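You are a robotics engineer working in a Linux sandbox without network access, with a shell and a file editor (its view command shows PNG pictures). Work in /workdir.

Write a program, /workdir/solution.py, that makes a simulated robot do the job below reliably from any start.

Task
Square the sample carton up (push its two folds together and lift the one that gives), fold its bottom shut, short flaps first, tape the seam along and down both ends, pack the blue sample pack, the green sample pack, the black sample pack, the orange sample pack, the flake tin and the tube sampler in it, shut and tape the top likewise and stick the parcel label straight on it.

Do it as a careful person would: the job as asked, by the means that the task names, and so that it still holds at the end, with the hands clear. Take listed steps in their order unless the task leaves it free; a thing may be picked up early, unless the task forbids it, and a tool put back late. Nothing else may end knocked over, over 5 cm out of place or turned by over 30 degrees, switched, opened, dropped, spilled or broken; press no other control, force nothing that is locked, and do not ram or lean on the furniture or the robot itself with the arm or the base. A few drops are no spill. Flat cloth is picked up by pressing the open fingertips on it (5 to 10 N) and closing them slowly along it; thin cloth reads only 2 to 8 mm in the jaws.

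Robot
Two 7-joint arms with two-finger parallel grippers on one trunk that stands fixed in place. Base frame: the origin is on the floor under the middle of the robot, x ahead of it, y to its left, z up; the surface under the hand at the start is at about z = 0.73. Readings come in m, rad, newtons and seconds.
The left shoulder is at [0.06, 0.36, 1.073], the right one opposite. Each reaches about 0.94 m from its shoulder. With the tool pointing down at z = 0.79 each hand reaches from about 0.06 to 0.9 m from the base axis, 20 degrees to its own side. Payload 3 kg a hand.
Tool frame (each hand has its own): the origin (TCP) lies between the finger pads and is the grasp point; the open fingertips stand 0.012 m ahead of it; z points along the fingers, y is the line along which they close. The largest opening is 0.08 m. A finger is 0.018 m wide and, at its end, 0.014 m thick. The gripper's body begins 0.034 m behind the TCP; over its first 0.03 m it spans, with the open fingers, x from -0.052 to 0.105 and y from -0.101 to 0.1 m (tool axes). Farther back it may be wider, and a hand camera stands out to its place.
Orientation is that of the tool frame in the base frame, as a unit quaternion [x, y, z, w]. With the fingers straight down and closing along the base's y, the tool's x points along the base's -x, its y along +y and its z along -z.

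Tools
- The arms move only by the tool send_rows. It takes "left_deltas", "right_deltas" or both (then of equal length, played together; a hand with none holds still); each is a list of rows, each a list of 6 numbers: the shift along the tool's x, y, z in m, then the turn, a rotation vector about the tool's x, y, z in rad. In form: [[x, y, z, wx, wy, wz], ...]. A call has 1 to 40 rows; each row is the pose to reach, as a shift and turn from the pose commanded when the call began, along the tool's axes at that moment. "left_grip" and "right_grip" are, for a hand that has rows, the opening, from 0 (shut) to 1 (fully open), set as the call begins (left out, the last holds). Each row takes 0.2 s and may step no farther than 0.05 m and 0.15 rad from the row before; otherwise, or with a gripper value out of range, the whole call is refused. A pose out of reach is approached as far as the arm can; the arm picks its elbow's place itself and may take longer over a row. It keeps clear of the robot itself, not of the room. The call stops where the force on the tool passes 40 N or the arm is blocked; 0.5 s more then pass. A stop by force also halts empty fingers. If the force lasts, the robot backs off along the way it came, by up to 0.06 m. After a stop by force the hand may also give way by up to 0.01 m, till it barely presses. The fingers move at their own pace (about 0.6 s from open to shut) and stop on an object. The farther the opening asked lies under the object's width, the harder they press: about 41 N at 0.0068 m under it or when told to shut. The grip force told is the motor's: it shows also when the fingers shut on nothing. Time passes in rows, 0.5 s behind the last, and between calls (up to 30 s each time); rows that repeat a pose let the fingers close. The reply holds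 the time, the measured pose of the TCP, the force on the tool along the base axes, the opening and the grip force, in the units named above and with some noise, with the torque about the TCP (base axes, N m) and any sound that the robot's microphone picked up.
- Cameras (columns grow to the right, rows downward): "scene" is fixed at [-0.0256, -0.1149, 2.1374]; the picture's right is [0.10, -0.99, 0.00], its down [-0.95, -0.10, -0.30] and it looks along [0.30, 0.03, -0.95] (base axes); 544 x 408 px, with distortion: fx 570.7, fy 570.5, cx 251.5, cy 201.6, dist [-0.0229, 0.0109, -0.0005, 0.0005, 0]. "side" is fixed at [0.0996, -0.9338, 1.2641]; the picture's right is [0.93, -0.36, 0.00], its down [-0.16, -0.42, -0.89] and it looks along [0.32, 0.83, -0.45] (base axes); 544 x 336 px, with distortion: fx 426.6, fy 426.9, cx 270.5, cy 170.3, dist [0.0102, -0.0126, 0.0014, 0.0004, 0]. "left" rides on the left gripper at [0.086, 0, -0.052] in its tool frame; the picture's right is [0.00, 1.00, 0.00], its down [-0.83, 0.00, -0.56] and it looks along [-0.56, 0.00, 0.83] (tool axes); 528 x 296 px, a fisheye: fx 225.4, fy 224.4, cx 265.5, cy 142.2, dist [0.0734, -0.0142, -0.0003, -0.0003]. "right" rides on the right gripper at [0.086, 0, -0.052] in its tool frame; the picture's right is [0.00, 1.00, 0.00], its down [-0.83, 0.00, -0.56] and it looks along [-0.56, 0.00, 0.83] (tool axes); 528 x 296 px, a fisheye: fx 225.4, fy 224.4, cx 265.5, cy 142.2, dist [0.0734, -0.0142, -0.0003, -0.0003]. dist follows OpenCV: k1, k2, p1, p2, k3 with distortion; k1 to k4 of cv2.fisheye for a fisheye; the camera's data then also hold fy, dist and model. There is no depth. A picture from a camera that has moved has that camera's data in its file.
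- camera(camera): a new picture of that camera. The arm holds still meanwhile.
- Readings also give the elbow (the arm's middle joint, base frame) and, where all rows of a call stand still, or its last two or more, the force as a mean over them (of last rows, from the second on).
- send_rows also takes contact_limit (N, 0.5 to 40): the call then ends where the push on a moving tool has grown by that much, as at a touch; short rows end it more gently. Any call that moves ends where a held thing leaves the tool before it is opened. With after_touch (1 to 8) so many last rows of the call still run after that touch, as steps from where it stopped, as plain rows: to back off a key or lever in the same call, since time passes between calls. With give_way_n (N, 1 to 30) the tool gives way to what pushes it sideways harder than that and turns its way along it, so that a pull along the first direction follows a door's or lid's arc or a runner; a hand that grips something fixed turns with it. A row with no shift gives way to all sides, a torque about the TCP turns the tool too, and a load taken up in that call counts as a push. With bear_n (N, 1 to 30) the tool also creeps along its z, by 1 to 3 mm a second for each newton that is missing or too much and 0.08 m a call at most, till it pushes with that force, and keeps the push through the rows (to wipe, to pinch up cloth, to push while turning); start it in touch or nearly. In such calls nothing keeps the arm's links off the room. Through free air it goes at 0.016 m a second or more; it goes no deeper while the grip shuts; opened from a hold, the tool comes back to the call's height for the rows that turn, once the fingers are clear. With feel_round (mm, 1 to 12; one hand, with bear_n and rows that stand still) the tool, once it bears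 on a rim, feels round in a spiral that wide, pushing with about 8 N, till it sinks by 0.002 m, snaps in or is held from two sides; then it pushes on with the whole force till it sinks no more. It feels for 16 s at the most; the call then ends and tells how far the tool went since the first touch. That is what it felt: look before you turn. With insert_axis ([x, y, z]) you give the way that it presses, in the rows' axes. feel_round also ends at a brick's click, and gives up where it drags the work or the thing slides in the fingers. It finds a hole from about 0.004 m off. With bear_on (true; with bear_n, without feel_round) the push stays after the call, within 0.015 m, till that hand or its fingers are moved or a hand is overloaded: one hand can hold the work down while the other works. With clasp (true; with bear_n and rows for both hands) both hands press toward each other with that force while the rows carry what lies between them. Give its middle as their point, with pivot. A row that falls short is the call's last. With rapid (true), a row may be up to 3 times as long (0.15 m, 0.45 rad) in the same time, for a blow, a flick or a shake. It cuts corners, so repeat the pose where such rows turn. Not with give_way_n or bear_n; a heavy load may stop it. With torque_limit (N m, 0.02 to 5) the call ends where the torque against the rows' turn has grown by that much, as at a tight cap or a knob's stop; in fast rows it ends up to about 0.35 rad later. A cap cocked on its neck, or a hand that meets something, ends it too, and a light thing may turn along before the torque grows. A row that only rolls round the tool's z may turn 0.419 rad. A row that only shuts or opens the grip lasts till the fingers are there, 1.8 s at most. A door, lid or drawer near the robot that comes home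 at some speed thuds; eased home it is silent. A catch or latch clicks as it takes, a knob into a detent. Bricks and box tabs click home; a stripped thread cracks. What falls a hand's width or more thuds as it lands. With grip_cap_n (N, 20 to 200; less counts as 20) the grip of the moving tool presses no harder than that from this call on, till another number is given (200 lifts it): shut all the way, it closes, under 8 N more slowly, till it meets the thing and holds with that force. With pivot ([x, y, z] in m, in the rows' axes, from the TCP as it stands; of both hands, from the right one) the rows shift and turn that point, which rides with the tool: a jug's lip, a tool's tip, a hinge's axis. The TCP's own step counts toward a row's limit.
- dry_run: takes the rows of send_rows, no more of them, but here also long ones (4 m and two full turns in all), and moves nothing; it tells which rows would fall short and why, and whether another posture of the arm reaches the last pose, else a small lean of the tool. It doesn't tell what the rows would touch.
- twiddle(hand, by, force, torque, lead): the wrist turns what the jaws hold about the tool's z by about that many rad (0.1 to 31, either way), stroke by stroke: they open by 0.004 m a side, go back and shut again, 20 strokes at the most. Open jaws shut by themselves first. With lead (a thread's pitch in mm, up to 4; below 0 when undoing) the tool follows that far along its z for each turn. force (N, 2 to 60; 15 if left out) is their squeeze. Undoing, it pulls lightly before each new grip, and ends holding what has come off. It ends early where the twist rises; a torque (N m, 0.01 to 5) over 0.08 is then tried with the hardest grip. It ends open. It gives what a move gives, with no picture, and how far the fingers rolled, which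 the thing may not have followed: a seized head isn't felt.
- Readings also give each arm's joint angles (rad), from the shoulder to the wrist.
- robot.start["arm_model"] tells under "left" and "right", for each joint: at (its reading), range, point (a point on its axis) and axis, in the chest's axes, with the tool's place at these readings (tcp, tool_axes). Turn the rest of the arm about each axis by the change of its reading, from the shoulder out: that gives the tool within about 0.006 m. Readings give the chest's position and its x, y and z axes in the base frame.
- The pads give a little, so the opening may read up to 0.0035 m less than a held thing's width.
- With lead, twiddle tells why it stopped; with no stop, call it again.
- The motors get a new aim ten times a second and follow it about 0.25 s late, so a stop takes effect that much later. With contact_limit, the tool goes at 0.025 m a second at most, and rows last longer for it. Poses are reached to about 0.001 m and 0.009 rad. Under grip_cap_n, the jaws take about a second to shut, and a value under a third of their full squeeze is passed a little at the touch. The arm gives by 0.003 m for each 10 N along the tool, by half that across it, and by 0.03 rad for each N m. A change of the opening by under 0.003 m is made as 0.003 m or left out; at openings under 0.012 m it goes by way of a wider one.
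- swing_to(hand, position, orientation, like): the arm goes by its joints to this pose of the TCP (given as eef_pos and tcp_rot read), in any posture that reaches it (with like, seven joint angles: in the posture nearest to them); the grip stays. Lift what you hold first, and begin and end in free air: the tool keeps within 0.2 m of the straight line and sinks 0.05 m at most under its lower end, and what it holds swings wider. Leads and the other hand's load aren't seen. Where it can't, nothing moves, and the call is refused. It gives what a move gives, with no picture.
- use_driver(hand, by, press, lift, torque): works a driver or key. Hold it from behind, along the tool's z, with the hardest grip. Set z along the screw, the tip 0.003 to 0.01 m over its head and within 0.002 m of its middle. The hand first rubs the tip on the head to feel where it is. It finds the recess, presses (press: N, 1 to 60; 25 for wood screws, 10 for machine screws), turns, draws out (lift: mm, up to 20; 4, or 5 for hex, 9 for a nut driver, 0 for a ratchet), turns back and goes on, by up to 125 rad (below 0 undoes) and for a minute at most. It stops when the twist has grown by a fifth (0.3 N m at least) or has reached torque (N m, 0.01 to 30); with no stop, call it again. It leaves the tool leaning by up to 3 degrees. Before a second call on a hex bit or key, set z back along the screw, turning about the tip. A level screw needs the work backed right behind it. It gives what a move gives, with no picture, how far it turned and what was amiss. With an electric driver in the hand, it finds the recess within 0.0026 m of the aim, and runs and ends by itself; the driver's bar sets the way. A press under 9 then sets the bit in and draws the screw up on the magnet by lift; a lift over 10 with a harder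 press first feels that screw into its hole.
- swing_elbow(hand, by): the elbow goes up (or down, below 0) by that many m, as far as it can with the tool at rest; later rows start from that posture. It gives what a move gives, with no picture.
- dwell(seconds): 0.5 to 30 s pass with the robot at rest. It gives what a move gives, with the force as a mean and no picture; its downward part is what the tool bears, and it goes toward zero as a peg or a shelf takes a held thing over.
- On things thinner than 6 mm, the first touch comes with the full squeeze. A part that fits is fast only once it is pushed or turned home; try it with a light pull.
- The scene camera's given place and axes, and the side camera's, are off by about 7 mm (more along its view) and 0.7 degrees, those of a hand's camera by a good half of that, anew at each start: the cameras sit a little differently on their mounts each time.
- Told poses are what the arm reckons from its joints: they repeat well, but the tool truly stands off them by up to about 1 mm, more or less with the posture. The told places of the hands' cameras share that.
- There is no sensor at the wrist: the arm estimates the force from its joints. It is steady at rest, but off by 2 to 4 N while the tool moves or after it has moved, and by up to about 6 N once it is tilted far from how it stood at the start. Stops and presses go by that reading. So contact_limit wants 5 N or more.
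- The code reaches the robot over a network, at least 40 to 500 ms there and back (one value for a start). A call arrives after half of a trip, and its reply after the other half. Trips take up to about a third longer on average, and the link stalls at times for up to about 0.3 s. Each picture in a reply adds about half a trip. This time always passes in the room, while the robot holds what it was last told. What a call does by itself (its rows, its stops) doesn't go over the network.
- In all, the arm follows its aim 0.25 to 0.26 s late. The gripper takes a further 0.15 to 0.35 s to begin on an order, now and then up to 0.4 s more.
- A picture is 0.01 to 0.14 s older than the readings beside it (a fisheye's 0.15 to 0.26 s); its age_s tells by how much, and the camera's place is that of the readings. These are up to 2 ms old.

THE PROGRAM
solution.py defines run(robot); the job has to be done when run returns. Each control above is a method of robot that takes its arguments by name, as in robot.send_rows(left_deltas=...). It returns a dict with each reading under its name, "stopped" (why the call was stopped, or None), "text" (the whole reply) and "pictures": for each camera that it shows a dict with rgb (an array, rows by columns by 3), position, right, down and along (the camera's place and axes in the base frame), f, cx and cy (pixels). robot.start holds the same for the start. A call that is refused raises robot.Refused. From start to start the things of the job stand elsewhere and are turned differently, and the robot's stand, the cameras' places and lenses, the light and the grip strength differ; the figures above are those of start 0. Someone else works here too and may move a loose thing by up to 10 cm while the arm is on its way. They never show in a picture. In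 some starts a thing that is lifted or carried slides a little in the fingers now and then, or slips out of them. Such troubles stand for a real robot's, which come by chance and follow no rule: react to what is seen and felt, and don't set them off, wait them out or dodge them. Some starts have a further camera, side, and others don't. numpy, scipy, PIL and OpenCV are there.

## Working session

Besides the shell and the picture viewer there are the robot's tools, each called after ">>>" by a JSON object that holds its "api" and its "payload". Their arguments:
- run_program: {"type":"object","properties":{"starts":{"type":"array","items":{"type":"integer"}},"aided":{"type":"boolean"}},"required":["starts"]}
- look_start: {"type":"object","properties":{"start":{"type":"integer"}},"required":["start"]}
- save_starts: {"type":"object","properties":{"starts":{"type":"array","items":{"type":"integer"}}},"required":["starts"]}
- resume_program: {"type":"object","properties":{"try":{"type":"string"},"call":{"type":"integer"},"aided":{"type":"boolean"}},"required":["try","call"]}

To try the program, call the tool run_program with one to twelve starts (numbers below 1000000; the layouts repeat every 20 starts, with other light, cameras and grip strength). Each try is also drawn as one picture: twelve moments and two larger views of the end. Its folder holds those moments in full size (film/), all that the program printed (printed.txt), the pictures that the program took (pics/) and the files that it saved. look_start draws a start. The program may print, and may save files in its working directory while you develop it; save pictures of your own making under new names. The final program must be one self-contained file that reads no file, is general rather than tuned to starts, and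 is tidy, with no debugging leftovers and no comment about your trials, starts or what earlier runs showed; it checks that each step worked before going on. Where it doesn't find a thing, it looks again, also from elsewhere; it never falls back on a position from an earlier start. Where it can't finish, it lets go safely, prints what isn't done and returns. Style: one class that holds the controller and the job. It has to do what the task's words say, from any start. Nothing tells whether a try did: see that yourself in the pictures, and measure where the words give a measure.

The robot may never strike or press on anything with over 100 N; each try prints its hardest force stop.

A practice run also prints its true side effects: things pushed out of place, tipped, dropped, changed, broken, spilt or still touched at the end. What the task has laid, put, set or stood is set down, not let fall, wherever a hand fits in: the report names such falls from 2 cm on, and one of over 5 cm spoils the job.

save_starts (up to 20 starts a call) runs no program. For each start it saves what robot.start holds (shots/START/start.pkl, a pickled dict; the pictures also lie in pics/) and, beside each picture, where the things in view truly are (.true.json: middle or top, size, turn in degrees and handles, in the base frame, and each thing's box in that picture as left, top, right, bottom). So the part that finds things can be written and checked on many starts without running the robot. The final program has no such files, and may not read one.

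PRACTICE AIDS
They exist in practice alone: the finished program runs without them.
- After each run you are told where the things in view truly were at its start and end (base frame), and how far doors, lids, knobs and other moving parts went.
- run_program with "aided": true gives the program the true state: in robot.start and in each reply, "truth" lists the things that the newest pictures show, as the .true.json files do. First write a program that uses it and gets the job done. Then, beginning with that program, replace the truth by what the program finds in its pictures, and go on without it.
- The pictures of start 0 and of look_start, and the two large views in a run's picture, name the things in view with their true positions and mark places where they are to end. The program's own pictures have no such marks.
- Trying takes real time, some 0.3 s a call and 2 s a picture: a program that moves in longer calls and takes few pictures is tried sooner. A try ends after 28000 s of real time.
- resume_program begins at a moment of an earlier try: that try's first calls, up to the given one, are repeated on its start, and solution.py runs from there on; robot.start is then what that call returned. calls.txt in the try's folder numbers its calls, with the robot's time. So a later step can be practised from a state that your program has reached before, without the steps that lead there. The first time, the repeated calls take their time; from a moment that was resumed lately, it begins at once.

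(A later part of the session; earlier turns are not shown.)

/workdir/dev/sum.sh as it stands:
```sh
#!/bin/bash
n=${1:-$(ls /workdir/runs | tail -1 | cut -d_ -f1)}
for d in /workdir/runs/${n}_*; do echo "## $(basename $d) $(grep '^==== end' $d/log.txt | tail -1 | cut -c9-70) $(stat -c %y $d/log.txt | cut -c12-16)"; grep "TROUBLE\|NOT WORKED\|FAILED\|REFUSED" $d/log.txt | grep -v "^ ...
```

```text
truly, parts that move: sample carton left top flap turns from 90 (shut) to 0 (open) degrees: 0 at the start, -0.7 to 0.2 on the way, -0.6 at the end; sample carton left wall turns from 90 (shut) to 0 (open) degrees: 2 at the start, 2 to 135 on the way, 89.9 at the end; sample carton front top flap turns from 90 (shut) to 0 (open) degrees: 0 at the start, 0 to 0.6 on the way, 0.2 at the end; sample carton left bottom flap turns from 90 (shut) to 0 (open) degrees: 0 at the start, -0.8 to 133.9 on the way, 90 at the end; sample carton back bottom flap turns from 90 (shut) to 0 (open) degrees: 0 at the start, -103.6 to 90.3 on the way, 90.3 at the end; sample carton back top flap turns from 90 (shut) to 0 (open) degrees: 0 at the start, 0 to 1.4 on the way, 1.4 at the end; sample carton right bottom flap turns from 90 (shut) to 0 (open) degrees: -0 at the start, -0.1 to 133.6 on the way, 90 at the end; sample carton right top flap turns from 90 (shut) to 0 (open) degrees: -0 at the start, -0.1 to -0 on the way, -0 at the end
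Trouble in squaring the carton up: stopped in row 18 (right hand): the force on the tool passed its limit at 41 N (the readings are from after the stop); the commanded pose is now the measured one
Trouble in squaring the carton up: stopped in row 18 (right hand): the force on the tool passed its limit at 44 N (the readings are from after the stop); the commanded pose is now the measured one
Trouble in turning the carton over: a pose was out of reach
CRASH SystemExit('too many troubles') [('attempt', 1653), ('attempt', 1621), ('back_off', 1657)]
FAILED 7 turning the carton over call 232

start 5: the program ran to its end; ended at 461 s after 191 calls; force stops 2, the hardest at 60 N; side effects: wj gun is still touched; picture: runs/076_start5/film.png
truly, at the start (base frame, m): sample carton middle [0.396, -0.05, 0.732], turned -84.0 degrees; sample pack middle [0.249, 0.154, 0.752], turned 2.0 degrees; sample carton inside top [0.352, -0.055, 0.813], turned -84.0 degrees; sample pack middle [0.337, 0.157, 0.752], turned 2.0 degrees; sample pack middle [0.425, 0.16, 0.752], turned 2.0 degrees; sample pack middle [0.513, 0.163, 0.752], turned 2.0 degrees; flake tin middle [0.297, 0.278, 0.753], turned -88.0 degrees; tube sampler middle [0.447, 0.283, 0.757], turned -88.0 degrees; parcel label middle [0.43, -0.56, 0.805], turned -88.0 degrees; sample carton back top flap middle [0.504, -0.199, 0.741], turned to 0.0 degrees (shut 90.0, open 0.0); sample carton back wall middle [0.413, -0.209, 0.741], turned to 178.0 degrees (shut 90.0, open 0.0); carton leaflet middle [0.697, -0.02, 0.863], turned -87.0 degrees; sample carton front top flap middle [0.487, -0.04, 0.732], turned to 0.0 degrees (shut 90.0, open 0.0); sample carton left top flap middle [0.479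, -0.006, 0.738], turned to 0.0 degrees (shut 90.0, open 0.0); sample carton back bottom flap middle [0.322, -0.218, 0.741], turned to 0.0 degrees (shut 90.0, open 0.0); muslin middle [0.563, 0.44, 0.752], its own corners [[0.57, 0.476, 0.731], [0.663, 0.472, 0.75], [0.499, 0.44, 0.772], [0.429, 0.456, 0.735]], 20% lying open
truly, at the end (base frame, m): sample carton middle [0.419, -0.214, 0.861], turned 55.0 degrees; sample pack middle [0.249, 0.154, 0.752], turned 2.0 degrees; sample carton inside top [0.352, -0.167, 0.906], turned 55.0 degrees; sample pack middle [0.337, 0.157, 0.752], turned 2.0 degrees; sample pack middle [0.425, 0.16, 0.752], turned 2.0 degrees; sample pack middle [0.513, 0.163, 0.752], turned 2.0 degrees; flake tin middle [0.297, 0.278, 0.753], turned -88.0 degrees; tube sampler middle [0.447, 0.283, 0.757], turned -88.0 degrees; parcel label middle [0.43, -0.56, 0.805], turned -88.0 degrees; red tape gun middle [0.457, -0.021, 1.146], turned 93.0 degrees; sample carton back bottom flap middle [0.309, -0.136, 0.941], turned to 45.3 degrees (shut 90.0, open 0.0); sample carton right bottom flap middle [0.396, -0.105, 0.91], turned to 86.9 degrees (shut 90.0, open 0.0); sample carton front bottom flap middle [0.395, -0.198, 0.941], turned to 44.7 degrees (shut 90.0, open 0.0); sample carton right wall middle [0.419, -0.071, 0.861], turned to 89.7 degrees (shut 90.0, open 0.0); sample carton back wall middle [0.285, -0.119, 0.861], turned to 90.3 degrees (shut 90.0, open 0.0); sample carton left bottom flap middle [0.308, -0.229, 0.91], turned to 86.9 degrees (shut 90.0, open 0.0)
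truly, parts that move: sample carton back top flap turns from 90 (shut) to 0 (open) degrees: 0 at the start, 0 to 1.1 on the way, 1 at the end; sample carton back wall turns from 90 (shut) to 0 (open) degrees: 178 at the start, 45 to 178 on the way, 90.3 at the end; sample carton front top flap turns from 90 (shut) to 0 (open) degrees: 0 at the start, 0 to 1.1 on the way, 0.8 at the end; sample carton left top flap turns from 90 (shut) to 0 (open) degrees: 0 at the start, 0 to 0 on the way, 0 at the end; sample carton back bottom flap turns from 90 (shut) to 0 (open) degrees: 0 at the start, -105.2 to 88.7 on the way, 45.3 at the end; sample carton left wall turns from 90 (shut) to 0 (open) degrees: 2 at the start, 2 to 135 on the way, 89.7 at the end; sample carton left bottom flap turns from 90 (shut) to 0 (open) degrees: 0 at the start, 0 to 135.6 on the way, 86.9 at the end; sample carton right bottom flap turns from 90 (shut) to 0 (open) degrees: -0 at the start, -0 to 135.4 on the way, 86.9 at the end
Trouble in squaring the carton up: there is no room at the folds
Trouble in taping the bottom: stopped in row 15 (left hand): the force on the tool passed its limit at 40 N (the readings are from after the stop); the commanded pose is now the measured one
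Trouble in taping the bottom: stopped in row 15 (right hand): the force on the tool passed its limit at 60 N (the readings are from after the stop); the commanded pose is now the measured one
CRASH SystemExit('too many troubles') [('attempt', 1653), ('attempt', 1621), ('back_off', 1657)]
FAILED 6 taping the bottom call 191

start 7: the program ran to its end; ended at 498 s after 216 calls; force stops 0; side effects: none; picture: runs/076_start7/film.png
truly, at the start (base frame, m): sample carton middle [0.489, 0.108, 0.732], turned -92.0 degrees; sample pack middle [0.313, 0.303, 0.752], turned 0.0 degrees; sample carton inside top [0.445, 0.109, 0.813], turned -92.0 degrees; sample pack middle [0.401, 0.303, 0.752], turned 0.0 degrees; sample pack middle [0.489, 0.303, 0.752], turned 0.0 degrees; sample pack middle [0.577, 0.303, 0.752], turned 0.0 degrees; flake tin middle [0.365, 0.425, 0.753], turned -90.0 degrees; tube sampler middle [0.515, 0.425, 0.757], turned -90.0 degrees; parcel label middle [0.508, -0.407, 0.805], turned -93.0 degrees; carton leaflet middle [0.751, -0.001, 0.863], turned -92.0 degrees; sample carton back top flap middle [0.575, -0.055, 0.741], turned to 0.0 degrees (shut 90.0, open 0.0); sample carton front top flap middle [0.581, 0.104, 0.732], turned to 0.0 degrees (shut 90.0, open 0.0); sample carton left top flap middle [0.578, 0.14, 0.738], turned to 0.0 degrees (shut 90.0, open 0.0); sample carton back wall middle [0.484, -0.052, 0.741], turned to 178.0 degrees (shut 90.0, open 0.0); sample board middle [0.445, 0.355, 0.735], turned -90.0 degrees; sample carton left wall middle [0.491, 0.143, 0.738], turned to 2.0 degrees (shut 90.0, open 0.0)
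truly, at the end (base frame, m): sample carton middle [0.348, 0.052, 0.782], turned 15.0 degrees; sample pack middle [0.313, 0.303, 0.752], turned 0.0 degrees; sample carton inside top [0.369, -0.027, 0.738], turned 15.0 degrees; sample pack middle [0.401, 0.303, 0.752], turned 0.0 degrees; sample pack middle [0.489, 0.303, 0.752], turned 0.0 degrees; sample pack middle [0.577, 0.303, 0.752], turned 0.0 degrees; flake tin middle [0.365, 0.425, 0.753], turned -90.0 degrees; tube sampler middle [0.515, 0.425, 0.757], turned -90.0 degrees; parcel label middle [0.508, -0.407, 0.805], turned -93.0 degrees; sample carton back top flap middle [0.399, -0.14, 0.854], turned to -59.3 degrees (shut 90.0, open 0.0); sample carton front top flap middle [0.339, 0.086, 0.854], turned to -59.5 degrees (shut 90.0, open 0.0); sample carton right top flap middle [0.513, 0.012, 0.854], turned to -52.6 degrees (shut 90.0, open 0.0); sample carton left top flap middle [0.224, -0.065, 0.853], turned to -54.1 degrees (shut 90.0, open 0.0); sample carton back wall middle [0.39, -0.106, 0.782], turned to 90.1 degrees (shut 90.0, open 0.0); sample carton right wall middle [0.482, 0.003, 0.782], turned to 89.9 degrees (shut 90.0, open 0.0); sample carton left wall middle [0.256, -0.057, 0.782], turned to 89.9 degrees (shut 90.0, open 0.0)
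truly, parts that move: sample carton back top flap turns from 90 (shut) to 0 (open) degrees: 0 at the start, -102.6 to 1.4 on the way, -59.3 at the end; sample carton front top flap turns from 90 (shut) to 0 (open) degrees: 0 at the start, -103.2 to 1.2 on the way, -59.5 at the end; sample carton left top flap turns from 90 (shut) to 0 (open) degrees: 0 at the start, -100.3 to 0 on the way, -54.1 at the end; sample carton back wall turns from 90 (shut) to 0 (open) degrees: 178 at the start, 45 to 178 on the way, 90.1 at the end; sample carton left wall turns from 90 (shut) to 0 (open) degrees: 2 at the start, 2 to 135.1 on the way, 89.9 at the end; sample carton left bottom flap turns from 90 (shut) to 0 (open) degrees: 0 at the start, 0 to 133.9 on the way, 89.9 at the end; sample carton front bottom flap turns from 90 (shut) to 0 (open) degrees: 0 at the start, -104.8 to 90.3 on the way, 90.2 at the end; sample carton right bottom flap turns from 90 (shut) to 0 (open) degrees: -0 at the start, -0 to 132.4 on the way, 89.9 at the end
Trouble in packing the blue sample pack: it is out of reach
Trouble in packing the blue sample pack: it is out of reach
Trouble in packing the blue sample pack: it is out of reach
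CRASH SystemExit('too many troubles') [('attempt', 1653), ('attempt', 1621), ('back_off', 1657)]
FAILED 10 packing the blue sample pack call 216

start 8: the program ran to its end; ended at 279 s after 103 calls; force stops 0; side effects: none; picture: runs/076_start8/film.png
truly, at the start (base frame, m): sample carton middle [0.394, -0.003, 0.732], turned -78.0 degrees; sample pack middle [0.248, 0.223, 0.752], turned -1.0 degrees; sample carton inside top [0.351, -0.013, 0.813], turned -78.0 degrees; sample pack middle [0.336, 0.221, 0.752], turned -1.0 degrees; sample pack middle [0.424, 0.219, 0.752], turned -1.0 degrees; sample pack middle [0.512, 0.217, 0.752], turned -1.0 degrees; flake tin middle [0.303, 0.344, 0.753], turned -91.0 degrees; tube sampler middle [0.453, 0.34, 0.757], turned -91.0 degrees; parcel label middle [0.431, -0.507, 0.805], turned -92.0 degrees; sample carton back top flap middle [0.517, -0.141, 0.741], turned to 0.0 degrees (shut 90.0, open 0.0); carton leaflet middle [0.725, 0.002, 0.863], turned -77.0 degrees; sample carton right top flap middle [0.52, -0.176, 0.735], turned to -0.0 degrees (shut 90.0, open 0.0); sample carton back wall middle [0.427, -0.16, 0.741], turned to 178.0 degrees (shut 90.0, open 0.0); sample carton front top flap middle [0.484, 0.015, 0.732], turned to 0.0 degrees (shut 90.0, open 0.0); sample carton left top flap middle [0.473, 0.049, 0.738], turned to 0.0 degrees (shut 90.0, open 0.0); sample board middle [0.381, 0.272, 0.735], turned -91.0 degrees
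truly, at the end (base frame, m): sample carton middle [0.442, -0.082, 0.861], turned 50.0 degrees; sample pack middle [0.248, 0.223, 0.752], turned -1.0 degrees; sample carton inside top [0.379, -0.03, 0.906], turned 50.0 degrees; sample pack middle [0.336, 0.221, 0.752], turned -1.0 degrees; sample pack middle [0.424, 0.219, 0.752], turned -1.0 degrees; sample pack middle [0.512, 0.217, 0.752], turned -1.0 degrees; flake tin middle [0.303, 0.344, 0.753], turned -91.0 degrees; tube sampler middle [0.453, 0.34, 0.757], turned -91.0 degrees; parcel label middle [0.431, -0.507, 0.805], turned -92.0 degrees; red tape gun middle [0.362, -0.339, 0.759], turned -10.0 degrees; sample carton left wall middle [0.304, -0.118, 0.861], turned to 89.4 degrees (shut 90.0, open 0.0); sample carton left bottom flap middle [0.331, -0.088, 0.91], turned to 87.2 degrees (shut 90.0, open 0.0); sample carton left top flap middle [0.304, -0.118, 0.774], turned to -0.0 degrees (shut 90.0, open 0.0); label feeder middle [0.457, -0.508, 0.767], turned -92.0 degrees; sample carton front bottom flap middle [0.42, -0.064, 0.941], turned to 45.2 degrees (shut 90.0, open 0.0); sample carton front top flap middle [0.441, -0.082, 0.77], turned to 1.1 degrees (shut 90.0, open 0.0)
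truly, parts that move: sample carton back top flap turns from 90 (shut) to 0 (open) degrees: 0 at the start, 0 to 0.2 on the way, 0.1 at the end; sample carton right top flap turns from 90 (shut) to 0 (open) degrees: -0 at the start, -0 to -0 on the way, 0 at the end; sample carton back wall turns from 90 (shut) to 0 (open) degrees: 178 at the start, 45 to 178 on the way, 90.6 at the end; sample carton front top flap turns from 90 (shut) to 0 (open) degrees: 0 at the start, 0 to 1.1 on the way, 1.1 at the end; sample carton left top flap turns from 90 (shut) to 0 (open) degrees: 0 at the start, 0 to 0 on the way, -0 at the end; sample carton right bottom flap turns from 90 (shut) to 0 (open) degrees: -0 at the start, -0 to 134.5 on the way, 87.3 at the end; sample carton left wall turns from 90 (shut) to 0 (open) degrees: 2 at the start, 2 to 135 on the way, 89.4 at the end; sample carton right wall turns from 90 (shut) to 0 (open) degrees: 2 at the start, 2 to 135 on the way, 89.4 at the end
Trouble in taping the bottom: a pose was out of reach
Trouble in taping the bottom: a pose was out of reach
Trouble in taping the bottom: a pose was out of reach
CRASH SystemExit('too many troubles') [('attempt', 1653), ('attempt', 1621), ('back_off', 1657)]
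FAILED 6 taping the bottom call 103

start 10: the program ran to its end; ended at 1103 s after 483 calls; force stops 1, the hardest at 53 N; side effects: none; picture: runs/076_start10/film.png
truly, at the start (base frame, m): sample carton middle [0.502, 0.091, 0.732], turned -89.0 degrees; sample pack middle [0.361, 0.289, 0.752], turned 3.0 degrees; sample carton inside top [0.457, 0.091, 0.813], turned -89.0 degrees; sample pack middle [0.449, 0.294, 0.752], turned 3.0 degrees; sample pack middle [0.537, 0.299, 0.752], turned 3.0 degrees; sample pack middle [0.625, 0.303, 0.752], turned 3.0 degrees; flake tin middle [0.407, 0.413, 0.753], turned -87.0 degrees; tube sampler middle [0.556, 0.422, 0.757], turned -87.0 degrees; parcel label middle [0.545, -0.42, 0.805], turned -91.0 degrees; sample carton back wall middle [0.503, -0.068, 0.741], turned to 178.0 degrees (shut 90.0, open 0.0); sample carton back top flap middle [0.595, -0.068, 0.741], turned to 0.0 degrees (shut 90.0, open 0.0); sample board middle [0.49, 0.348, 0.735], turned -87.0 degrees; sample carton back bottom flap middle [0.412, -0.069, 0.741], turned to 0.0 degrees (shut 90.0, open 0.0); sample carton right top flap middle [0.591, -0.103, 0.735], turned to -0.0 degrees (shut 90.0, open 0.0); sample carton left wall middle [0.502, 0.127, 0.738], turned to 2.0 degrees (shut 90.0, open 0.0); sample carton front top flap middle [0.593, 0.092, 0.732], turned to 0.0 degrees (shut 90.0, open 0.0)
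truly, at the end (base frame, m): sample carton middle [0.462, 0.048, 0.782], turned 29.0 degrees; sample pack middle [0.543, 0.001, 0.749], turned 28.0 degrees; sample carton inside top [0.501, -0.024, 0.738], turned 29.0 degrees; sample pack middle [0.463, -0.042, 0.749], turned 29.0 degrees; sample pack middle [0.546, 0.002, 0.772], turned 30.0 degrees; sample pack middle [0.463, -0.043, 0.772], turned 29.0 degrees; flake tin middle [0.54, -0.001, 0.795], turned -151.0 degrees; tube sampler middle [0.463, -0.042, 0.799], turned -152.0 degrees; parcel label middle [0.518, -0.058, 0.835], turned -61.0 degrees; sample carton left top flap middle [0.435, -0.06, 0.829], turned to 89.9 degrees (shut 90.0, open 0.0); sample carton front top flap middle [0.482, 0.012, 0.833], turned to 90.2 degrees (shut 90.0, open 0.0); sample carton back top flap middle [0.521, -0.06, 0.833], turned to 90.1 degrees (shut 90.0, open 0.0); sample carton right top flap middle [0.568, 0.013, 0.829], turned to 89.9 degrees (shut 90.0, open 0.0); sample carton left wall middle [0.399, -0.08, 0.782], turned to 89.9 degrees (shut 90.0, open 0.0); sample carton back wall middle [0.541, -0.095, 0.782], turned to 90.1 degrees (shut 90.0, open 0.0); red tape gun middle [0.467, -0.252, 0.759], turned -3.0 degrees
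truly, parts that move: sample carton back wall turns from 90 (shut) to 0 (open) degrees: 178 at the start, 45 to 178 on the way, 90.1 at the end; sample carton back top flap turns from 90 (shut) to 0 (open) degrees: 0 at the start, -102.9 to 90.3 on the way, 90.1 at the end; sample carton back bottom flap turns from 90 (shut) to 0 (open) degrees: 0 at the start, -104.2 to 90.3 on the way, 90 at the end; sample carton right top flap turns from 90 (shut) to 0 (open) degrees: -0 at the start, -98 to 105.8 on the way, 89.9 at the end; sample carton left wall turns from 90 (shut) to 0 (open) degrees: 2 at the start, 2 to 135.1 on the way, 89.9 at the end; sample carton front top flap turns from 90 (shut) to 0 (open) degrees: 0 at the start, -102.6 to 90.8 on the way, 90.2 at the end; sample carton left bottom flap turns from 90 (shut) to 0 (open) degrees: 0 at the start, 0 to 133.2 on the way, 89.7 at the end; sample carton right bottom flap turns from 90 (shut) to 0 (open) degrees: -0 at the start, -0 to 133.4 on the way, 89.7 at the end
Trouble in squaring the carton up: stopped in row 34 (right hand): the force on the tool passed its limit at 53 N (the readings are from after the stop); the commanded pose is now the measured one
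Trouble in squaring the carton up: the carton was not under the hand
done: call 483 t=1102

start 11: the program ran to its end; ended at 312 s after 118 calls; force stops 3, the hardest at 40 N; side effects: none; picture: runs/076_start11/film.png
truly, at the start (base frame, m): sample carton middle [0.441, 0.098, 0.732], turned -83.0 degrees; sample pack middle [0.302, 0.298, 0.752], turned 4.0 degrees; sample carton inside top [0.397, 0.092, 0.813], turned -83.0 degrees; sample pack middle [0.39, 0.305, 0.752], turned 4.0 degrees; sample pack middle [0.478, 0.311, 0.752], turned 4.0 degrees; sample pack middle [0.566, 0.317, 0.752], turned 4.0 degrees; flake tin middle [0.346, 0.424, 0.753], turned -86.0 degrees; tube sampler middle [0.495, 0.434, 0.757], turned -86.0 degrees; parcel label middle [0.446, -0.411, 0.805], turned -96.0 degrees; sample board middle [0.43, 0.36, 0.735], turned -86.0 degrees; sample carton back wall middle [0.461, -0.061, 0.741], turned to 178.0 degrees (shut 90.0, open 0.0); sample carton back top flap middle [0.552, -0.049, 0.741], turned to 0.0 degrees (shut 90.0, open 0.0); sample carton left wall middle [0.437, 0.133, 0.738], turned to 2.0 degrees (shut 90.0, open 0.0); sample carton front top flap middle [0.532, 0.109, 0.732], turned to 0.0 degrees (shut 90.0, open 0.0); sample carton left top flap middle [0.524, 0.144, 0.738], turned to 0.0 degrees (shut 90.0, open 0.0); sample carton back bottom flap middle [0.371, -0.072, 0.741], turned to 0.0 degrees (shut 90.0, open 0.0)
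truly, at the end (base frame, m): sample carton middle [0.288, 0.032, 0.861], turned -126.0 degrees; sample pack middle [0.302, 0.298, 0.752], turned 4.0 degrees; sample carton inside top [0.355, -0.015, 0.906], turned -126.0 degrees; sample pack middle [0.39, 0.305, 0.752], turned 4.0 degrees; sample pack middle [0.478, 0.311, 0.752], turned 4.0 degrees; sample pack middle [0.566, 0.317, 0.752], turned 4.0 degrees; flake tin middle [0.346, 0.424, 0.753], turned -86.0 degrees; tube sampler middle [0.495, 0.434, 0.757], turned -86.0 degrees; parcel label middle [0.446, -0.411, 0.805], turned -96.0 degrees; red tape gun middle [0.487, -0.244, 0.759], turned 8.0 degrees; label feeder middle [0.472, -0.414, 0.767], turned -96.0 degrees; sample carton back top flap middle [0.42, -0.064, 0.77], turned to 0.9 degrees (shut 90.0, open 0.0); sample carton right top flap middle [0.286, -0.111, 0.774], turned to -0.0 degrees (shut 90.0, open 0.0); sample carton back wall middle [0.421, -0.064, 0.861], turned to 90.4 degrees (shut 90.0, open 0.0); sample carton right bottom flap middle [0.31, -0.078, 0.91], turned to 87.0 degrees (shut 90.0, open 0.0); sample carton back bottom flap middle [0.398, -0.047, 0.941], turned to 44.6 degrees (shut 90.0, open 0.0)
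truly, parts that move: sample carton back wall turns from 90 (shut) to 0 (open) degrees: 178 at the start, 45 to 178 on the way, 90.4 at the end; sample carton back top flap turns from 90 (shut) to 0 (open) degrees: 0 at the start, -0.1 to 0.9 on the way, 0.9 at the end; sample carton left wall turns from 90 (shut) to 0 (open) degrees: 2 at the start, 2 to 135.1 on the way, 89.6 at the end; sample carton front top flap turns from 90 (shut) to 0 (open) degrees: 0 at the start, 0 to 0.9 on the way, 0.7 at the end; sample carton left top flap turns from 90 (shut) to 0 (open) degrees: 0 at the start, 0 to 0 on the way, -0 at the end; sample carton back bottom flap turns from 90 (shut) to 0 (open) degrees: 0 at the start, -102 to 86.6 on the way, 44.6 at the end; sample carton left bottom flap turns from 90 (shut) to 0 (open) degrees: 0 at the start, 0 to 132.3 on the way, 87 at the end; sample carton right wall turns from 90 (shut) to 0 (open) degrees: 2 at the start, 2 to 135.1 on the way, 89.6 at the end
Trouble in taping the bottom: stopped in row 10 (right hand): the force on the tool passed its limit at 40 N (the readings are from after the stop); the commanded pose is now the measured one
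Trouble in taping the bottom: stopped in row 11 (right hand): the force on the tool passed its limit at 40 N (the readings are from after the stop); the commanded pose is now the measured one
Trouble in taping the bottom: stopped in row 10 (right hand): the force on the tool passed its limit at 40 N (the readings are from after the stop); the commanded pose is now the measured one
CRASH SystemExit('too many troubles') [('attempt', 1653), ('attempt', 1621), ('back_off', 1657)]
FAILED 6 taping the bottom call 118

start 14: the program ran to its end; ended at 284 s after 119 calls; force stops 3, the hardest at 40 N; side effects: wj label feed is still touched; picture: runs/076_start14/film.png
truly, at the start (base frame, m): sample carton middle [0.43, 0.05, 0.732], turned -90.0 degrees; sample pack middle [0.299, 0.241, 0.752], turned 2.0 degrees; sample carton inside top [0.385, 0.05, 0.813], turned -90.0 degrees; sample pack middle [0.387, 0.244, 0.752], turned 2.0 degrees; sample pack middle [0.474, 0.247, 0.752], turned 2.0 degrees; sample pack middle [0.562, 0.25, 0.752], turned 2.0 degrees; flake tin middle [0.346, 0.365, 0.753], turned -88.0 degrees; tube sampler middle [0.496, 0.37, 0.757], turned -88.0 degrees; parcel label middle [0.454, -0.454, 0.805], turned -89.0 degrees; carton leaflet middle [0.771, 0.033, 0.863], turned -97.0 degrees; sample carton back top flap middle [0.521, -0.11, 0.741], turned to 0.0 degrees (shut 90.0, open 0.0); sample board middle [0.429, 0.298, 0.735], turned -88.0 degrees; sample carton front top flap middle [0.521, 0.05, 0.732], turned to 0.0 degrees (shut 90.0, open 0.0); sample carton left top flap middle [0.517, 0.085, 0.738], turned to 0.0 degrees (shut 90.0, open 0.0); muslin middle [0.613, 0.54, 0.752], its own corners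 [[0.62, 0.576, 0.731], [0.714, 0.572, 0.75], [0.549, 0.54, 0.772], [0.479, 0.556, 0.735]], 20% lying open; sample carton back wall middle [0.43, -0.11, 0.741], turned to 178.0 degrees (shut 90.0, open 0.0)
truly, at the end (base frame, m): sample carton middle [0.353, 0.008, 0.861], turned -133.0 degrees; sample pack middle [0.299, 0.241, 0.752], turned 2.0 degrees; sample carton inside top [0.412, -0.048, 0.906], turned -133.0 degrees; sample pack middle [0.387, 0.244, 0.752], turned 2.0 degrees; sample pack middle [0.474, 0.247, 0.752], turned 2.0 degrees; sample pack middle [0.562, 0.25, 0.752], turned 2.0 degrees; flake tin middle [0.346, 0.365, 0.753], turned -88.0 degrees; tube sampler middle [0.496, 0.37, 0.757], turned -88.0 degrees; parcel label middle [0.454, -0.454, 0.805], turned -89.0 degrees; red tape gun middle [0.494, -0.293, 0.759], turned 3.0 degrees; label feeder middle [0.48, -0.453, 0.767], turned -89.0 degrees; sample carton back top flap middle [0.471, -0.104, 0.77], turned to 1.1 degrees (shut 90.0, open 0.0); sample carton right top flap middle [0.332, -0.134, 0.774], turned to 0.1 degrees (shut 90.0, open 0.0); sample carton back wall middle [0.471, -0.105, 0.861], turned to 90.3 degrees (shut 90.0, open 0.0); sample carton right bottom flap middle [0.36, -0.104, 0.91], turned to 86.9 degrees (shut 90.0, open 0.0); sample carton back bottom flap middle [0.451, -0.086, 0.941], turned to 44.2 degrees (shut 90.0, open 0.0)
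truly, parts that move: sample carton back top flap turns from 90 (shut) to 0 (open) degrees: 0 at the start, 0 to 1.1 on the way, 1.1 at the end; sample carton front top flap turns from 90 (shut) to 0 (open) degrees: 0 at the start, 0 to 0 on the way, -0 at the end; sample carton left top flap turns from 90 (shut) to 0 (open) degrees: 0 at the start, 0 to 0 on the way, -0 at the end; sample carton back wall turns from 90 (shut) to 0 (open) degrees: 178 at the start, 45 to 178 on the way, 90.3 at the end; sample carton left wall turns from 90 (shut) to 0 (open) degrees: 2 at the start, 2 to 135 on the way, 89.7 at the end; sample carton left bottom flap turns from 90 (shut) to 0 (open) degrees: 0 at the start, 0 to 132.8 on the way, 87.1 at the end; sample carton right wall turns from 90 (shut) to 0 (open) degrees: 2 at the start, 2 to 135 on the way, 89.7 at the end; sample carton right bottom flap turns from 90 (shut) to 0 (open) degrees: -0 at the start, -0 to 132 on the way, 86.9 at the end
Trouble in taping the bottom: stopped in row 10 (right hand): the force on the tool passed its limit at 40 N (the readings are from after the stop); the commanded pose is now the measured one
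Trouble in taping the bottom: stopped in row 10 (right hand): the force on the tool passed its limit at 40 N (the readings are from after the stop); the commanded pose is now the measured one
Trouble in taping the bottom: stopped in row 10 (right hand): the force on the tool passed its limit at 40 N (the readings are from after the stop); the commanded pose is now the measured one
CRASH SystemExit('too many troubles') [('attempt', 1653), ('attempt', 1621), ('back_off', 1657)]
FAILED 6 taping the bottom call 119

start 16: the program ran to its end; ended at 137 s after 57 calls; force stops 0; side effects: none; picture: runs/076_start16/film.png
truly, at the start (base frame, m): sample carton middle [0.538, 0.045, 0.732], turned -84.0 degrees; sample pack middle [0.401, 0.263, 0.752], turned -3.0 degrees; sample carton inside top [0.493, 0.04, 0.813], turned -84.0 degrees; sample pack middle [0.489, 0.258, 0.752], turned -3.0 degrees; sample pack middle [0.576, 0.253, 0.752], turned -3.0 degrees; sample pack middle [0.664, 0.248, 0.752], turned -3.0 degrees; flake tin middle [0.459, 0.382, 0.753], turned -93.0 degrees; tube sampler middle [0.609, 0.374, 0.757], turned -93.0 degrees; parcel label middle [0.544, -0.46, 0.805], turned -95.0 degrees; sample board middle [0.535, 0.308, 0.735], turned -93.0 degrees; sample carton back bottom flap middle [0.465, -0.125, 0.741], turned to 0.0 degrees (shut 90.0, open 0.0); sample carton front bottom flap middle [0.447, 0.034, 0.732], turned to 0.0 degrees (shut 90.0, open 0.0); sample carton left bottom flap middle [0.447, 0.07, 0.738], turned to 0.0 degrees (shut 90.0, open 0.0); sample carton right bottom flap middle [0.473, -0.159, 0.735], turned to -0.0 degrees (shut 90.0, open 0.0); muslin middle [0.713, 0.54, 0.752],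 its own corners [[0.72, 0.576, 0.731], [0.813, 0.572, 0.75], [0.649, 0.54, 0.772], [0.579, 0.556, 0.735]], 20% lying open; sample carton back wall middle [0.556, -0.114, 0.741], turned to 178.0 degrees (shut 90.0, open 0.0)
truly, at the end (base frame, m): sample carton middle [0.561, -0.011, 0.861], turned -91.0 degrees; sample pack middle [0.401, 0.263, 0.752], turned -3.0 degrees; sample carton inside top [0.643, -0.013, 0.906], turned -91.0 degrees; sample pack middle [0.489, 0.258, 0.752], turned -3.0 degrees; sample pack middle [0.576, 0.253, 0.752], turned -3.0 degrees; sample pack middle [0.664, 0.248, 0.752], turned -3.0 degrees; flake tin middle [0.459, 0.382, 0.753], turned -93.0 degrees; tube sampler middle [0.609, 0.374, 0.757], turned -93.0 degrees; parcel label middle [0.544, -0.46, 0.805], turned -95.0 degrees; sample carton left bottom flap middle [0.645, 0.102, 0.949], turned to -0.0 degrees (shut 90.0, open 0.0); sample carton right bottom flap middle [0.64, -0.132, 0.949], turned to 0.1 degrees (shut 90.0, open 0.0); sample carton front bottom flap middle [0.561, -0.011, 0.953], turned to 0.2 degrees (shut 90.0, open 0.0); sample carton back bottom flap middle [0.725, -0.02, 0.953], turned to -1.1 degrees (shut 90.0, open 0.0); sample carton left wall middle [0.645, 0.102, 0.861], turned to 87.9 degrees (shut 90.0, open 0.0); sample carton right wall middle [0.64, -0.132, 0.861], turned to 87.9 degrees (shut 90.0, open 0.0); sample carton back wall middle [0.724, -0.02, 0.861], turned to 92.1 degrees (shut 90.0, open 0.0)
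truly, parts that move: sample carton back bottom flap turns from 90 (shut) to 0 (open) degrees: 0 at the start, -1.1 to 0.2 on the way, -1.1 at the end; sample carton front bottom flap turns from 90 (shut) to 0 (open) degrees: 0 at the start, 0 to 0.2 on the way, 0.2 at the end; sample carton left bottom flap turns from 90 (shut) to 0 (open) degrees: 0 at the start, 0 to 0 on the way, -0 at the end; sample carton right bottom flap turns from 90 (shut) to 0 (open) degrees: -0 at the start, -0 to 0.1 on the way, 0.1 at the end; sample carton back wall turns from 90 (shut) to 0 (open) degrees: 178 at the start, 45 to 178 on the way, 92.1 at the end; sample carton left wall turns from 90 (shut) to 0 (open) degrees: 2 at the start, 2 to 135 on the way, 87.9 at the end; sample carton right wall turns from 90 (shut) to 0 (open) degrees: 2 at the start, 2 to 135 on the way, 87.9 at the end; sample carton back top flap turns from 90 (shut) to 0 (open) degrees: 0 at the start, 0 to 0 on the way, 0 at the end
Trouble in standing it up: a pose was out of reach
Trouble in spreading the long bottom flaps: it is out of reach
Trouble in spreading the long bottom flaps: it is out of reach
CRASH SystemExit('too many troubles') [('attempt', 1653), ('attempt', 1621), ('back_off', 1657)]
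FAILED 3 spreading the long bottom flaps call 57

start 17: the program ran to its end; ended at 115 s after 65 calls; force stops 2, the hardest at 44 N; side effects: none; picture: runs/076_start17/film.png
truly, at the start (base frame, m): sample carton middle [0.611, 0.047, 0.732], turned -71.0 degrees; sample pack middle [0.509, 0.255, 0.752], turned 2.0 degrees; sample carton inside top [0.569, 0.032, 0.813], turned -71.0 degrees; sample pack middle [0.597, 0.258, 0.752], turned 2.0 degrees; sample pack middle [0.684, 0.262, 0.752], turned 2.0 degrees; sample pack middle [0.772, 0.266, 0.752], turned 2.0 degrees; flake tin middle [0.556, 0.379, 0.753], turned -88.0 degrees; tube sampler middle [0.705, 0.385, 0.757], turned -88.0 degrees; parcel label middle [0.68, -0.464, 0.805], turned -91.0 degrees; sample carton back bottom flap middle [0.577, -0.134, 0.741], turned to 0.0 degrees (shut 90.0, open 0.0); sample carton back wall middle [0.663, -0.105, 0.741], turned to 178.0 degrees (shut 90.0, open 0.0); sample board middle [0.638, 0.312, 0.735], turned -88.0 degrees; sample carton front bottom flap middle [0.525, 0.017, 0.732], turned to 0.0 degrees (shut 90.0, open 0.0); sample carton back top flap middle [0.749, -0.075, 0.741], turned to 0.0 degrees (shut 90.0, open 0.0); sample carton left bottom flap middle [0.517, 0.051, 0.738], turned to 0.0 degrees (shut 90.0, open 0.0); red tape gun middle [0.698, -0.286, 0.759], turned 0.0 degrees
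truly, at the end (base frame, m): sample carton middle [0.593, 0.066, 0.732], turned -73.0 degrees; sample pack middle [0.508, 0.26, 0.752], turned 4.0 degrees; sample carton inside top [0.551, 0.053, 0.814], turned -73.0 degrees; sample pack middle [0.596, 0.266, 0.752], turned 4.0 degrees; sample pack middle [0.683, 0.271, 0.752], turned 3.0 degrees; sample pack middle [0.771, 0.275, 0.752], turned 3.0 degrees; flake tin middle [0.553, 0.385, 0.753], turned -86.0 degrees; tube sampler middle [0.702, 0.394, 0.757], turned -87.0 degrees; parcel label middle [0.68, -0.464, 0.805], turned -91.0 degrees; sample carton left wall middle [0.583, 0.1, 0.739], turned to 2.0 degrees (shut 90.0, open 0.0); sample carton left bottom flap middle [0.499, 0.074, 0.739], turned to 0.5 degrees (shut 90.0, open 0.0); sample carton left top flap middle [0.666, 0.126, 0.739], turned to -0.5 degrees (shut 90.0, open 0.0); sample carton right wall middle [0.651, -0.12, 0.734], turned to 2.0 degrees (shut 90.0, open 0.0); red tape gun middle [0.698, -0.286, 0.759], turned 0.0 degrees; sample carton front bottom flap middle [0.506, 0.039, 0.732], turned to -0.1 degrees (shut 90.0, open 0.0); sample carton front top flap middle [0.681, 0.093, 0.733], turned to 0.9 degrees (shut 90.0, open 0.0)
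truly, parts that move: sample carton back bottom flap turns from 90 (shut) to 0 (open) degrees: 0 at the start, 0 to 0.5 on the way, 0.4 at the end; sample carton back wall turns from 90 (shut) to 0 (open) degrees: 178 at the start, 178 to 178 on the way, 178 at the end; sample carton front bottom flap turns from 90 (shut) to 0 (open) degrees: 0 at the start, -0.2 to 0 on the way, -0.1 at the end; sample carton back top flap turns from 90 (shut) to 0 (open) degrees: 0 at the start, -0.2 to 0 on the way, -0.2 at the end; sample carton left bottom flap turns from 90 (shut) to 0 (open) degrees: 0 at the start, 0 to 0.5 on the way, 0.5 at the end; sample carton left wall turns from 90 (shut) to 0 (open) degrees: 2 at the start, 2 to 2 on the way, 2 at the end; sample carton left top flap turns from 90 (shut) to 0 (open) degrees: 0 at the start, -0.6 to 0.1 on the way, -0.5 at the end; sample carton front top flap turns from 90 (shut) to 0 (open) degrees: 0 at the start, 0 to 1.1 on the way, 0.9 at the end
Trouble in squaring the carton up: stopped in row 20 (right hand): the force on the tool passed its limit at 44 N (the readings are from after the stop); the commanded pose is now the measured one
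Trouble in squaring the carton up: something lies beside a fold
Trouble in squaring the carton up: stopped in row 19 (right hand): the force on the tool passed its limit at 44 N (the readings are from after the stop); the commanded pose is now the measured one
CRASH SystemExit('too many troubles') [('attempt', 1653), ('attempt', 1621), ('back_off', 1657)]
FAILED 1 squaring the carton up call 65

start 19: the program ran to its end; ended at 72 s after 38 calls; force stops 1, the hardest at 40 N; side effects: none; picture: runs/076_start19/film.png
truly, at the start (base frame, m): sample carton middle [0.524, 0.113, 0.732], turned -86.0 degrees; sample pack middle [0.368, 0.318, 0.752], turned 1.0 degrees; sample carton inside top [0.479, 0.11, 0.813], turned -86.0 degrees; sample pack middle [0.456, 0.32, 0.752], turned 1.0 degrees; sample pack middle [0.544, 0.322, 0.752], turned 1.0 degrees; sample pack middle [0.632, 0.324, 0.752], turned 1.0 degrees; flake tin middle [0.417, 0.441, 0.753], turned -89.0 degrees; tube sampler middle [0.567, 0.445, 0.757], turned -89.0 degrees; parcel label middle [0.518, -0.408, 0.805], turned -89.0 degrees; sample carton back wall middle [0.534, -0.047, 0.741], turned to 178.0 degrees (shut 90.0, open 0.0); sample carton back top flap middle [0.625, -0.041, 0.741], turned to 0.0 degrees (shut 90.0, open 0.0); sample carton back bottom flap middle [0.443, -0.052, 0.741], turned to 0.0 degrees (shut 90.0, open 0.0); sample board middle [0.499, 0.373, 0.735], turned -89.0 degrees; sample carton right bottom flap middle [0.449, -0.087, 0.735], turned to -0.0 degrees (shut 90.0, open 0.0); sample carton left wall middle [0.521, 0.148, 0.738], turned to 2.0 degrees (shut 90.0, open 0.0); sample carton front top flap middle [0.615, 0.119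, 0.732], turned to 0.0 degrees (shut 90.0, open 0.0)
truly, at the end (base frame, m): sample carton middle [0.527, 0.055, 0.732], turned -86.0 degrees; sample pack middle [0.368, 0.318, 0.752], turned 1.0 degrees; sample carton inside top [0.483, 0.052, 0.813], turned -86.0 degrees; sample pack middle [0.456, 0.32, 0.752], turned 1.0 degrees; sample pack middle [0.544, 0.322, 0.752], turned 1.0 degrees; sample pack middle [0.632, 0.324, 0.752], turned 1.0 degrees; flake tin middle [0.417, 0.441, 0.753], turned -89.0 degrees; tube sampler middle [0.567, 0.445, 0.757], turned -89.0 degrees; parcel label middle [0.518, -0.408, 0.805], turned -89.0 degrees; sample carton back bottom flap middle [0.442, -0.047, 0.864], turned to 0.0 degrees (shut 90.0, open 0.0); sample carton back wall middle [0.533, -0.041, 0.864], turned to 126.7 degrees (shut 90.0, open 0.0); sample carton back top flap middle [0.625, -0.035, 0.864], turned to 0.0 degrees (shut 90.0, open 0.0); sample carton left bottom flap middle [0.436, 0.117, 0.799], turned to -0.0 degrees (shut 90.0, open 0.0); sample carton right bottom flap middle [0.451, -0.115, 0.797], turned to 0.0 degrees (shut 90.0, open 0.0); sample carton left wall middle [0.523, 0.123, 0.799], turned to 53.3 degrees (shut 90.0, open 0.0); sample carton right wall middle [0.538, -0.11, 0.797], turned to 53.3 degrees (shut 90.0, open 0.0)
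truly, parts that move: sample carton back wall turns from 90 (shut) to 0 (open) degrees: 178 at the start, 63.4 to 178 on the way, 126.7 at the end; sample carton back top flap turns from 90 (shut) to 0 (open) degrees: 0 at the start, 0 to 0 on the way, 0 at the end; sample carton back bottom flap turns from 90 (shut) to 0 (open) degrees: 0 at the start, 0 to 0 on the way, 0 at the end; sample carton right bottom flap turns from 90 (shut) to 0 (open) degrees: -0 at the start, -0 to -0 on the way, 0 at the end; sample carton left wall turns from 90 (shut) to 0 (open) degrees: 2 at the start, 2 to 116.6 on the way, 53.3 at the end; sample carton front top flap turns from 90 (shut) to 0 (open) degrees: 0 at the start, 0 to 0 on the way, 0 at the end; sample carton left bottom flap turns from 90 (shut) to 0 (open) degrees: 0 at the start, 0 to 0 on the way, -0 at the end; sample carton right wall turns from 90 (shut) to 0 (open) degrees: 2 at the start, 2 to 116.6 on the way, 53.3 at the end
Trouble in squaring the carton up: stopped in row 9 (left hand): the force on the tool passed its limit at 40 N (the readings are from after the stop); the commanded pose is now the measured one
Trouble in squaring the carton up: there is no room
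Trouble in squaring the carton up: there is no room
CRASH SystemExit('too many troubles') [('attempt', 1653), ('attempt', 1621), ('back_off', 1657)]
FAILED 1 squaring the carton up call 38
```

```bash
cd /workdir; dev/sum.sh
```

```text
## 076_start1  2 standing it up False call 67 cpu 30.375 03:37
TROUBLE standing it up the carton has been moved
NOT WORKED standing it up
TROUBLE standing it up the carton has been moved
NOT WORKED standing it up
TROUBLE standing it up the carton has been moved
## 076_start10  19 pressing the label down straight True call 483 cpu 0.659 04:05
TROUBLE squaring the carton up stopped in row 34 (right hand): the force on the tool passed its limit at 53 N
NOT WORKED squaring the carton up
TROUBLE squaring the carton up the carton was not under the hand
NOT WORKED squaring the carton up
## 076_start11  6 taping the bottom False call 118 cpu 2.123 03:40
TROUBLE taping the bottom stopped in row 10 (right hand): the force on the tool passed its limit at 40 N
NOT WORKED taping the bottom
TROUBLE taping the bottom stopped in row 11 (right hand): the force on the tool passed its limit at 40 N
NOT WORKED taping the bottom
TROUBLE taping the bottom stopped in row 10 (right hand): the force on the tool passed its limit at 40 N
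## 076_start14  6 taping the bottom False call 119 cpu 3.483 03:39
TROUBLE taping the bottom stopped in row 10 (right hand): the force on the tool passed its limit at 40 N
NOT WORKED taping the bottom
TROUBLE taping the bottom stopped in row 10 (right hand): the force on the tool passed its limit at 40 N
NOT WORKED taping the bottom
TROUBLE taping the bottom stopped in row 10 (right hand): the force on the tool passed its limit at 40 N
## 076_start16  3 spreading the long bottom flaps False call 57 cpu 0.803 03:36
TROUBLE standing it up a pose was out of reach
TROUBLE spreading the long bottom flaps it is out of reach
NOT WORKED spreading the long bottom flaps
TROUBLE spreading the long bottom flaps it is out of reach
## 076_start17  1 squaring the carton up False call 65 cpu 9.437 03:35
TROUBLE squaring the carton up stopped in row 20 (right hand): the force on the tool passed its limit at 44 N
NOT WORKED squaring the carton up
TROUBLE squaring the carton up something lies beside a fold
NOT WORKED squaring the carton up
TROUBLE squaring the carton up stopped in row 19 (right hand): the force on the tool passed its limit at 44 N
## 076_start19  1 squaring the carton up False call 38 cpu 3.391 03:33
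TROUBLE squaring the carton up stopped in row 9 (left hand): the force on the tool passed its limit at 40 N
NOT WORKED squaring the carton up
TROUBLE squaring the carton up there is no room
NOT WORKED squaring the carton up
TROUBLE squaring the carton up there is no room
## 076_start2  4 folding the short bottom flaps False call 93 cpu 4.239 03:38
   REFUSED swing_to it found no way there; nothing moved
TROUBLE folding the short bottom flaps a pose was out of reach
NOT WORKED folding the short bottom flaps
   REFUSED swing_to it found no way there; nothing moved
   REFUSED swing_to it found no way there; nothing moved
TROUBLE folding the short bottom flaps a pose was out of reach
NOT WORKED folding the short bottom flaps
   REFUSED swing_to it found no way there; nothing moved
   REFUSED swing_to it found no way there; nothing moved
TROUBLE folding the short bottom flaps a pose was out of reach
## 076_start4  7 turning the carton over False call 232 cpu 2.904 03:49
TROUBLE squaring the carton up stopped in row 18 (right hand): the force on the tool passed its limit at 41 N
NOT WORKED squaring the carton up
TROUBLE squaring the carton up stopped in row 18 (right hand): the force on the tool passed its limit at 44 N
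NOT WORKED squaring the carton up
TROUBLE turning the carton over a pose was out of reach
## 076_start5  6 taping the bottom False call 191 cpu 2.876 03:45
TROUBLE squaring the carton up there is no room at the folds
NOT WORKED squaring the carton up
TROUBLE taping the bottom stopped in row 15 (left hand): the force on the tool passed its limit at 40 N
NOT WORKED taping the bottom
TROUBLE taping the bottom stopped in row 15 (right hand): the force on the tool passed its limit at 60 N
## 076_start7  10 packing the blue sample pack False call 216 cpu 3.528 03:47
TROUBLE packing the blue sample pack it is out of reach
NOT WORKED packing the blue sample pack
TROUBLE packing the blue sample pack it is out of reach
NOT WORKED packing the blue sample pack
TROUBLE packing the blue sample pack it is out of reach
## 076_start8  6 taping the bottom False call 103 cpu 1.46 03:39
TROUBLE taping the bottom a pose was out of reach
NOT WORKED taping the bottom
TROUBLE taping the bottom a pose was out of reach
NOT WORKED taping the bottom
TROUBLE taping the bottom a pose was out of reach
```

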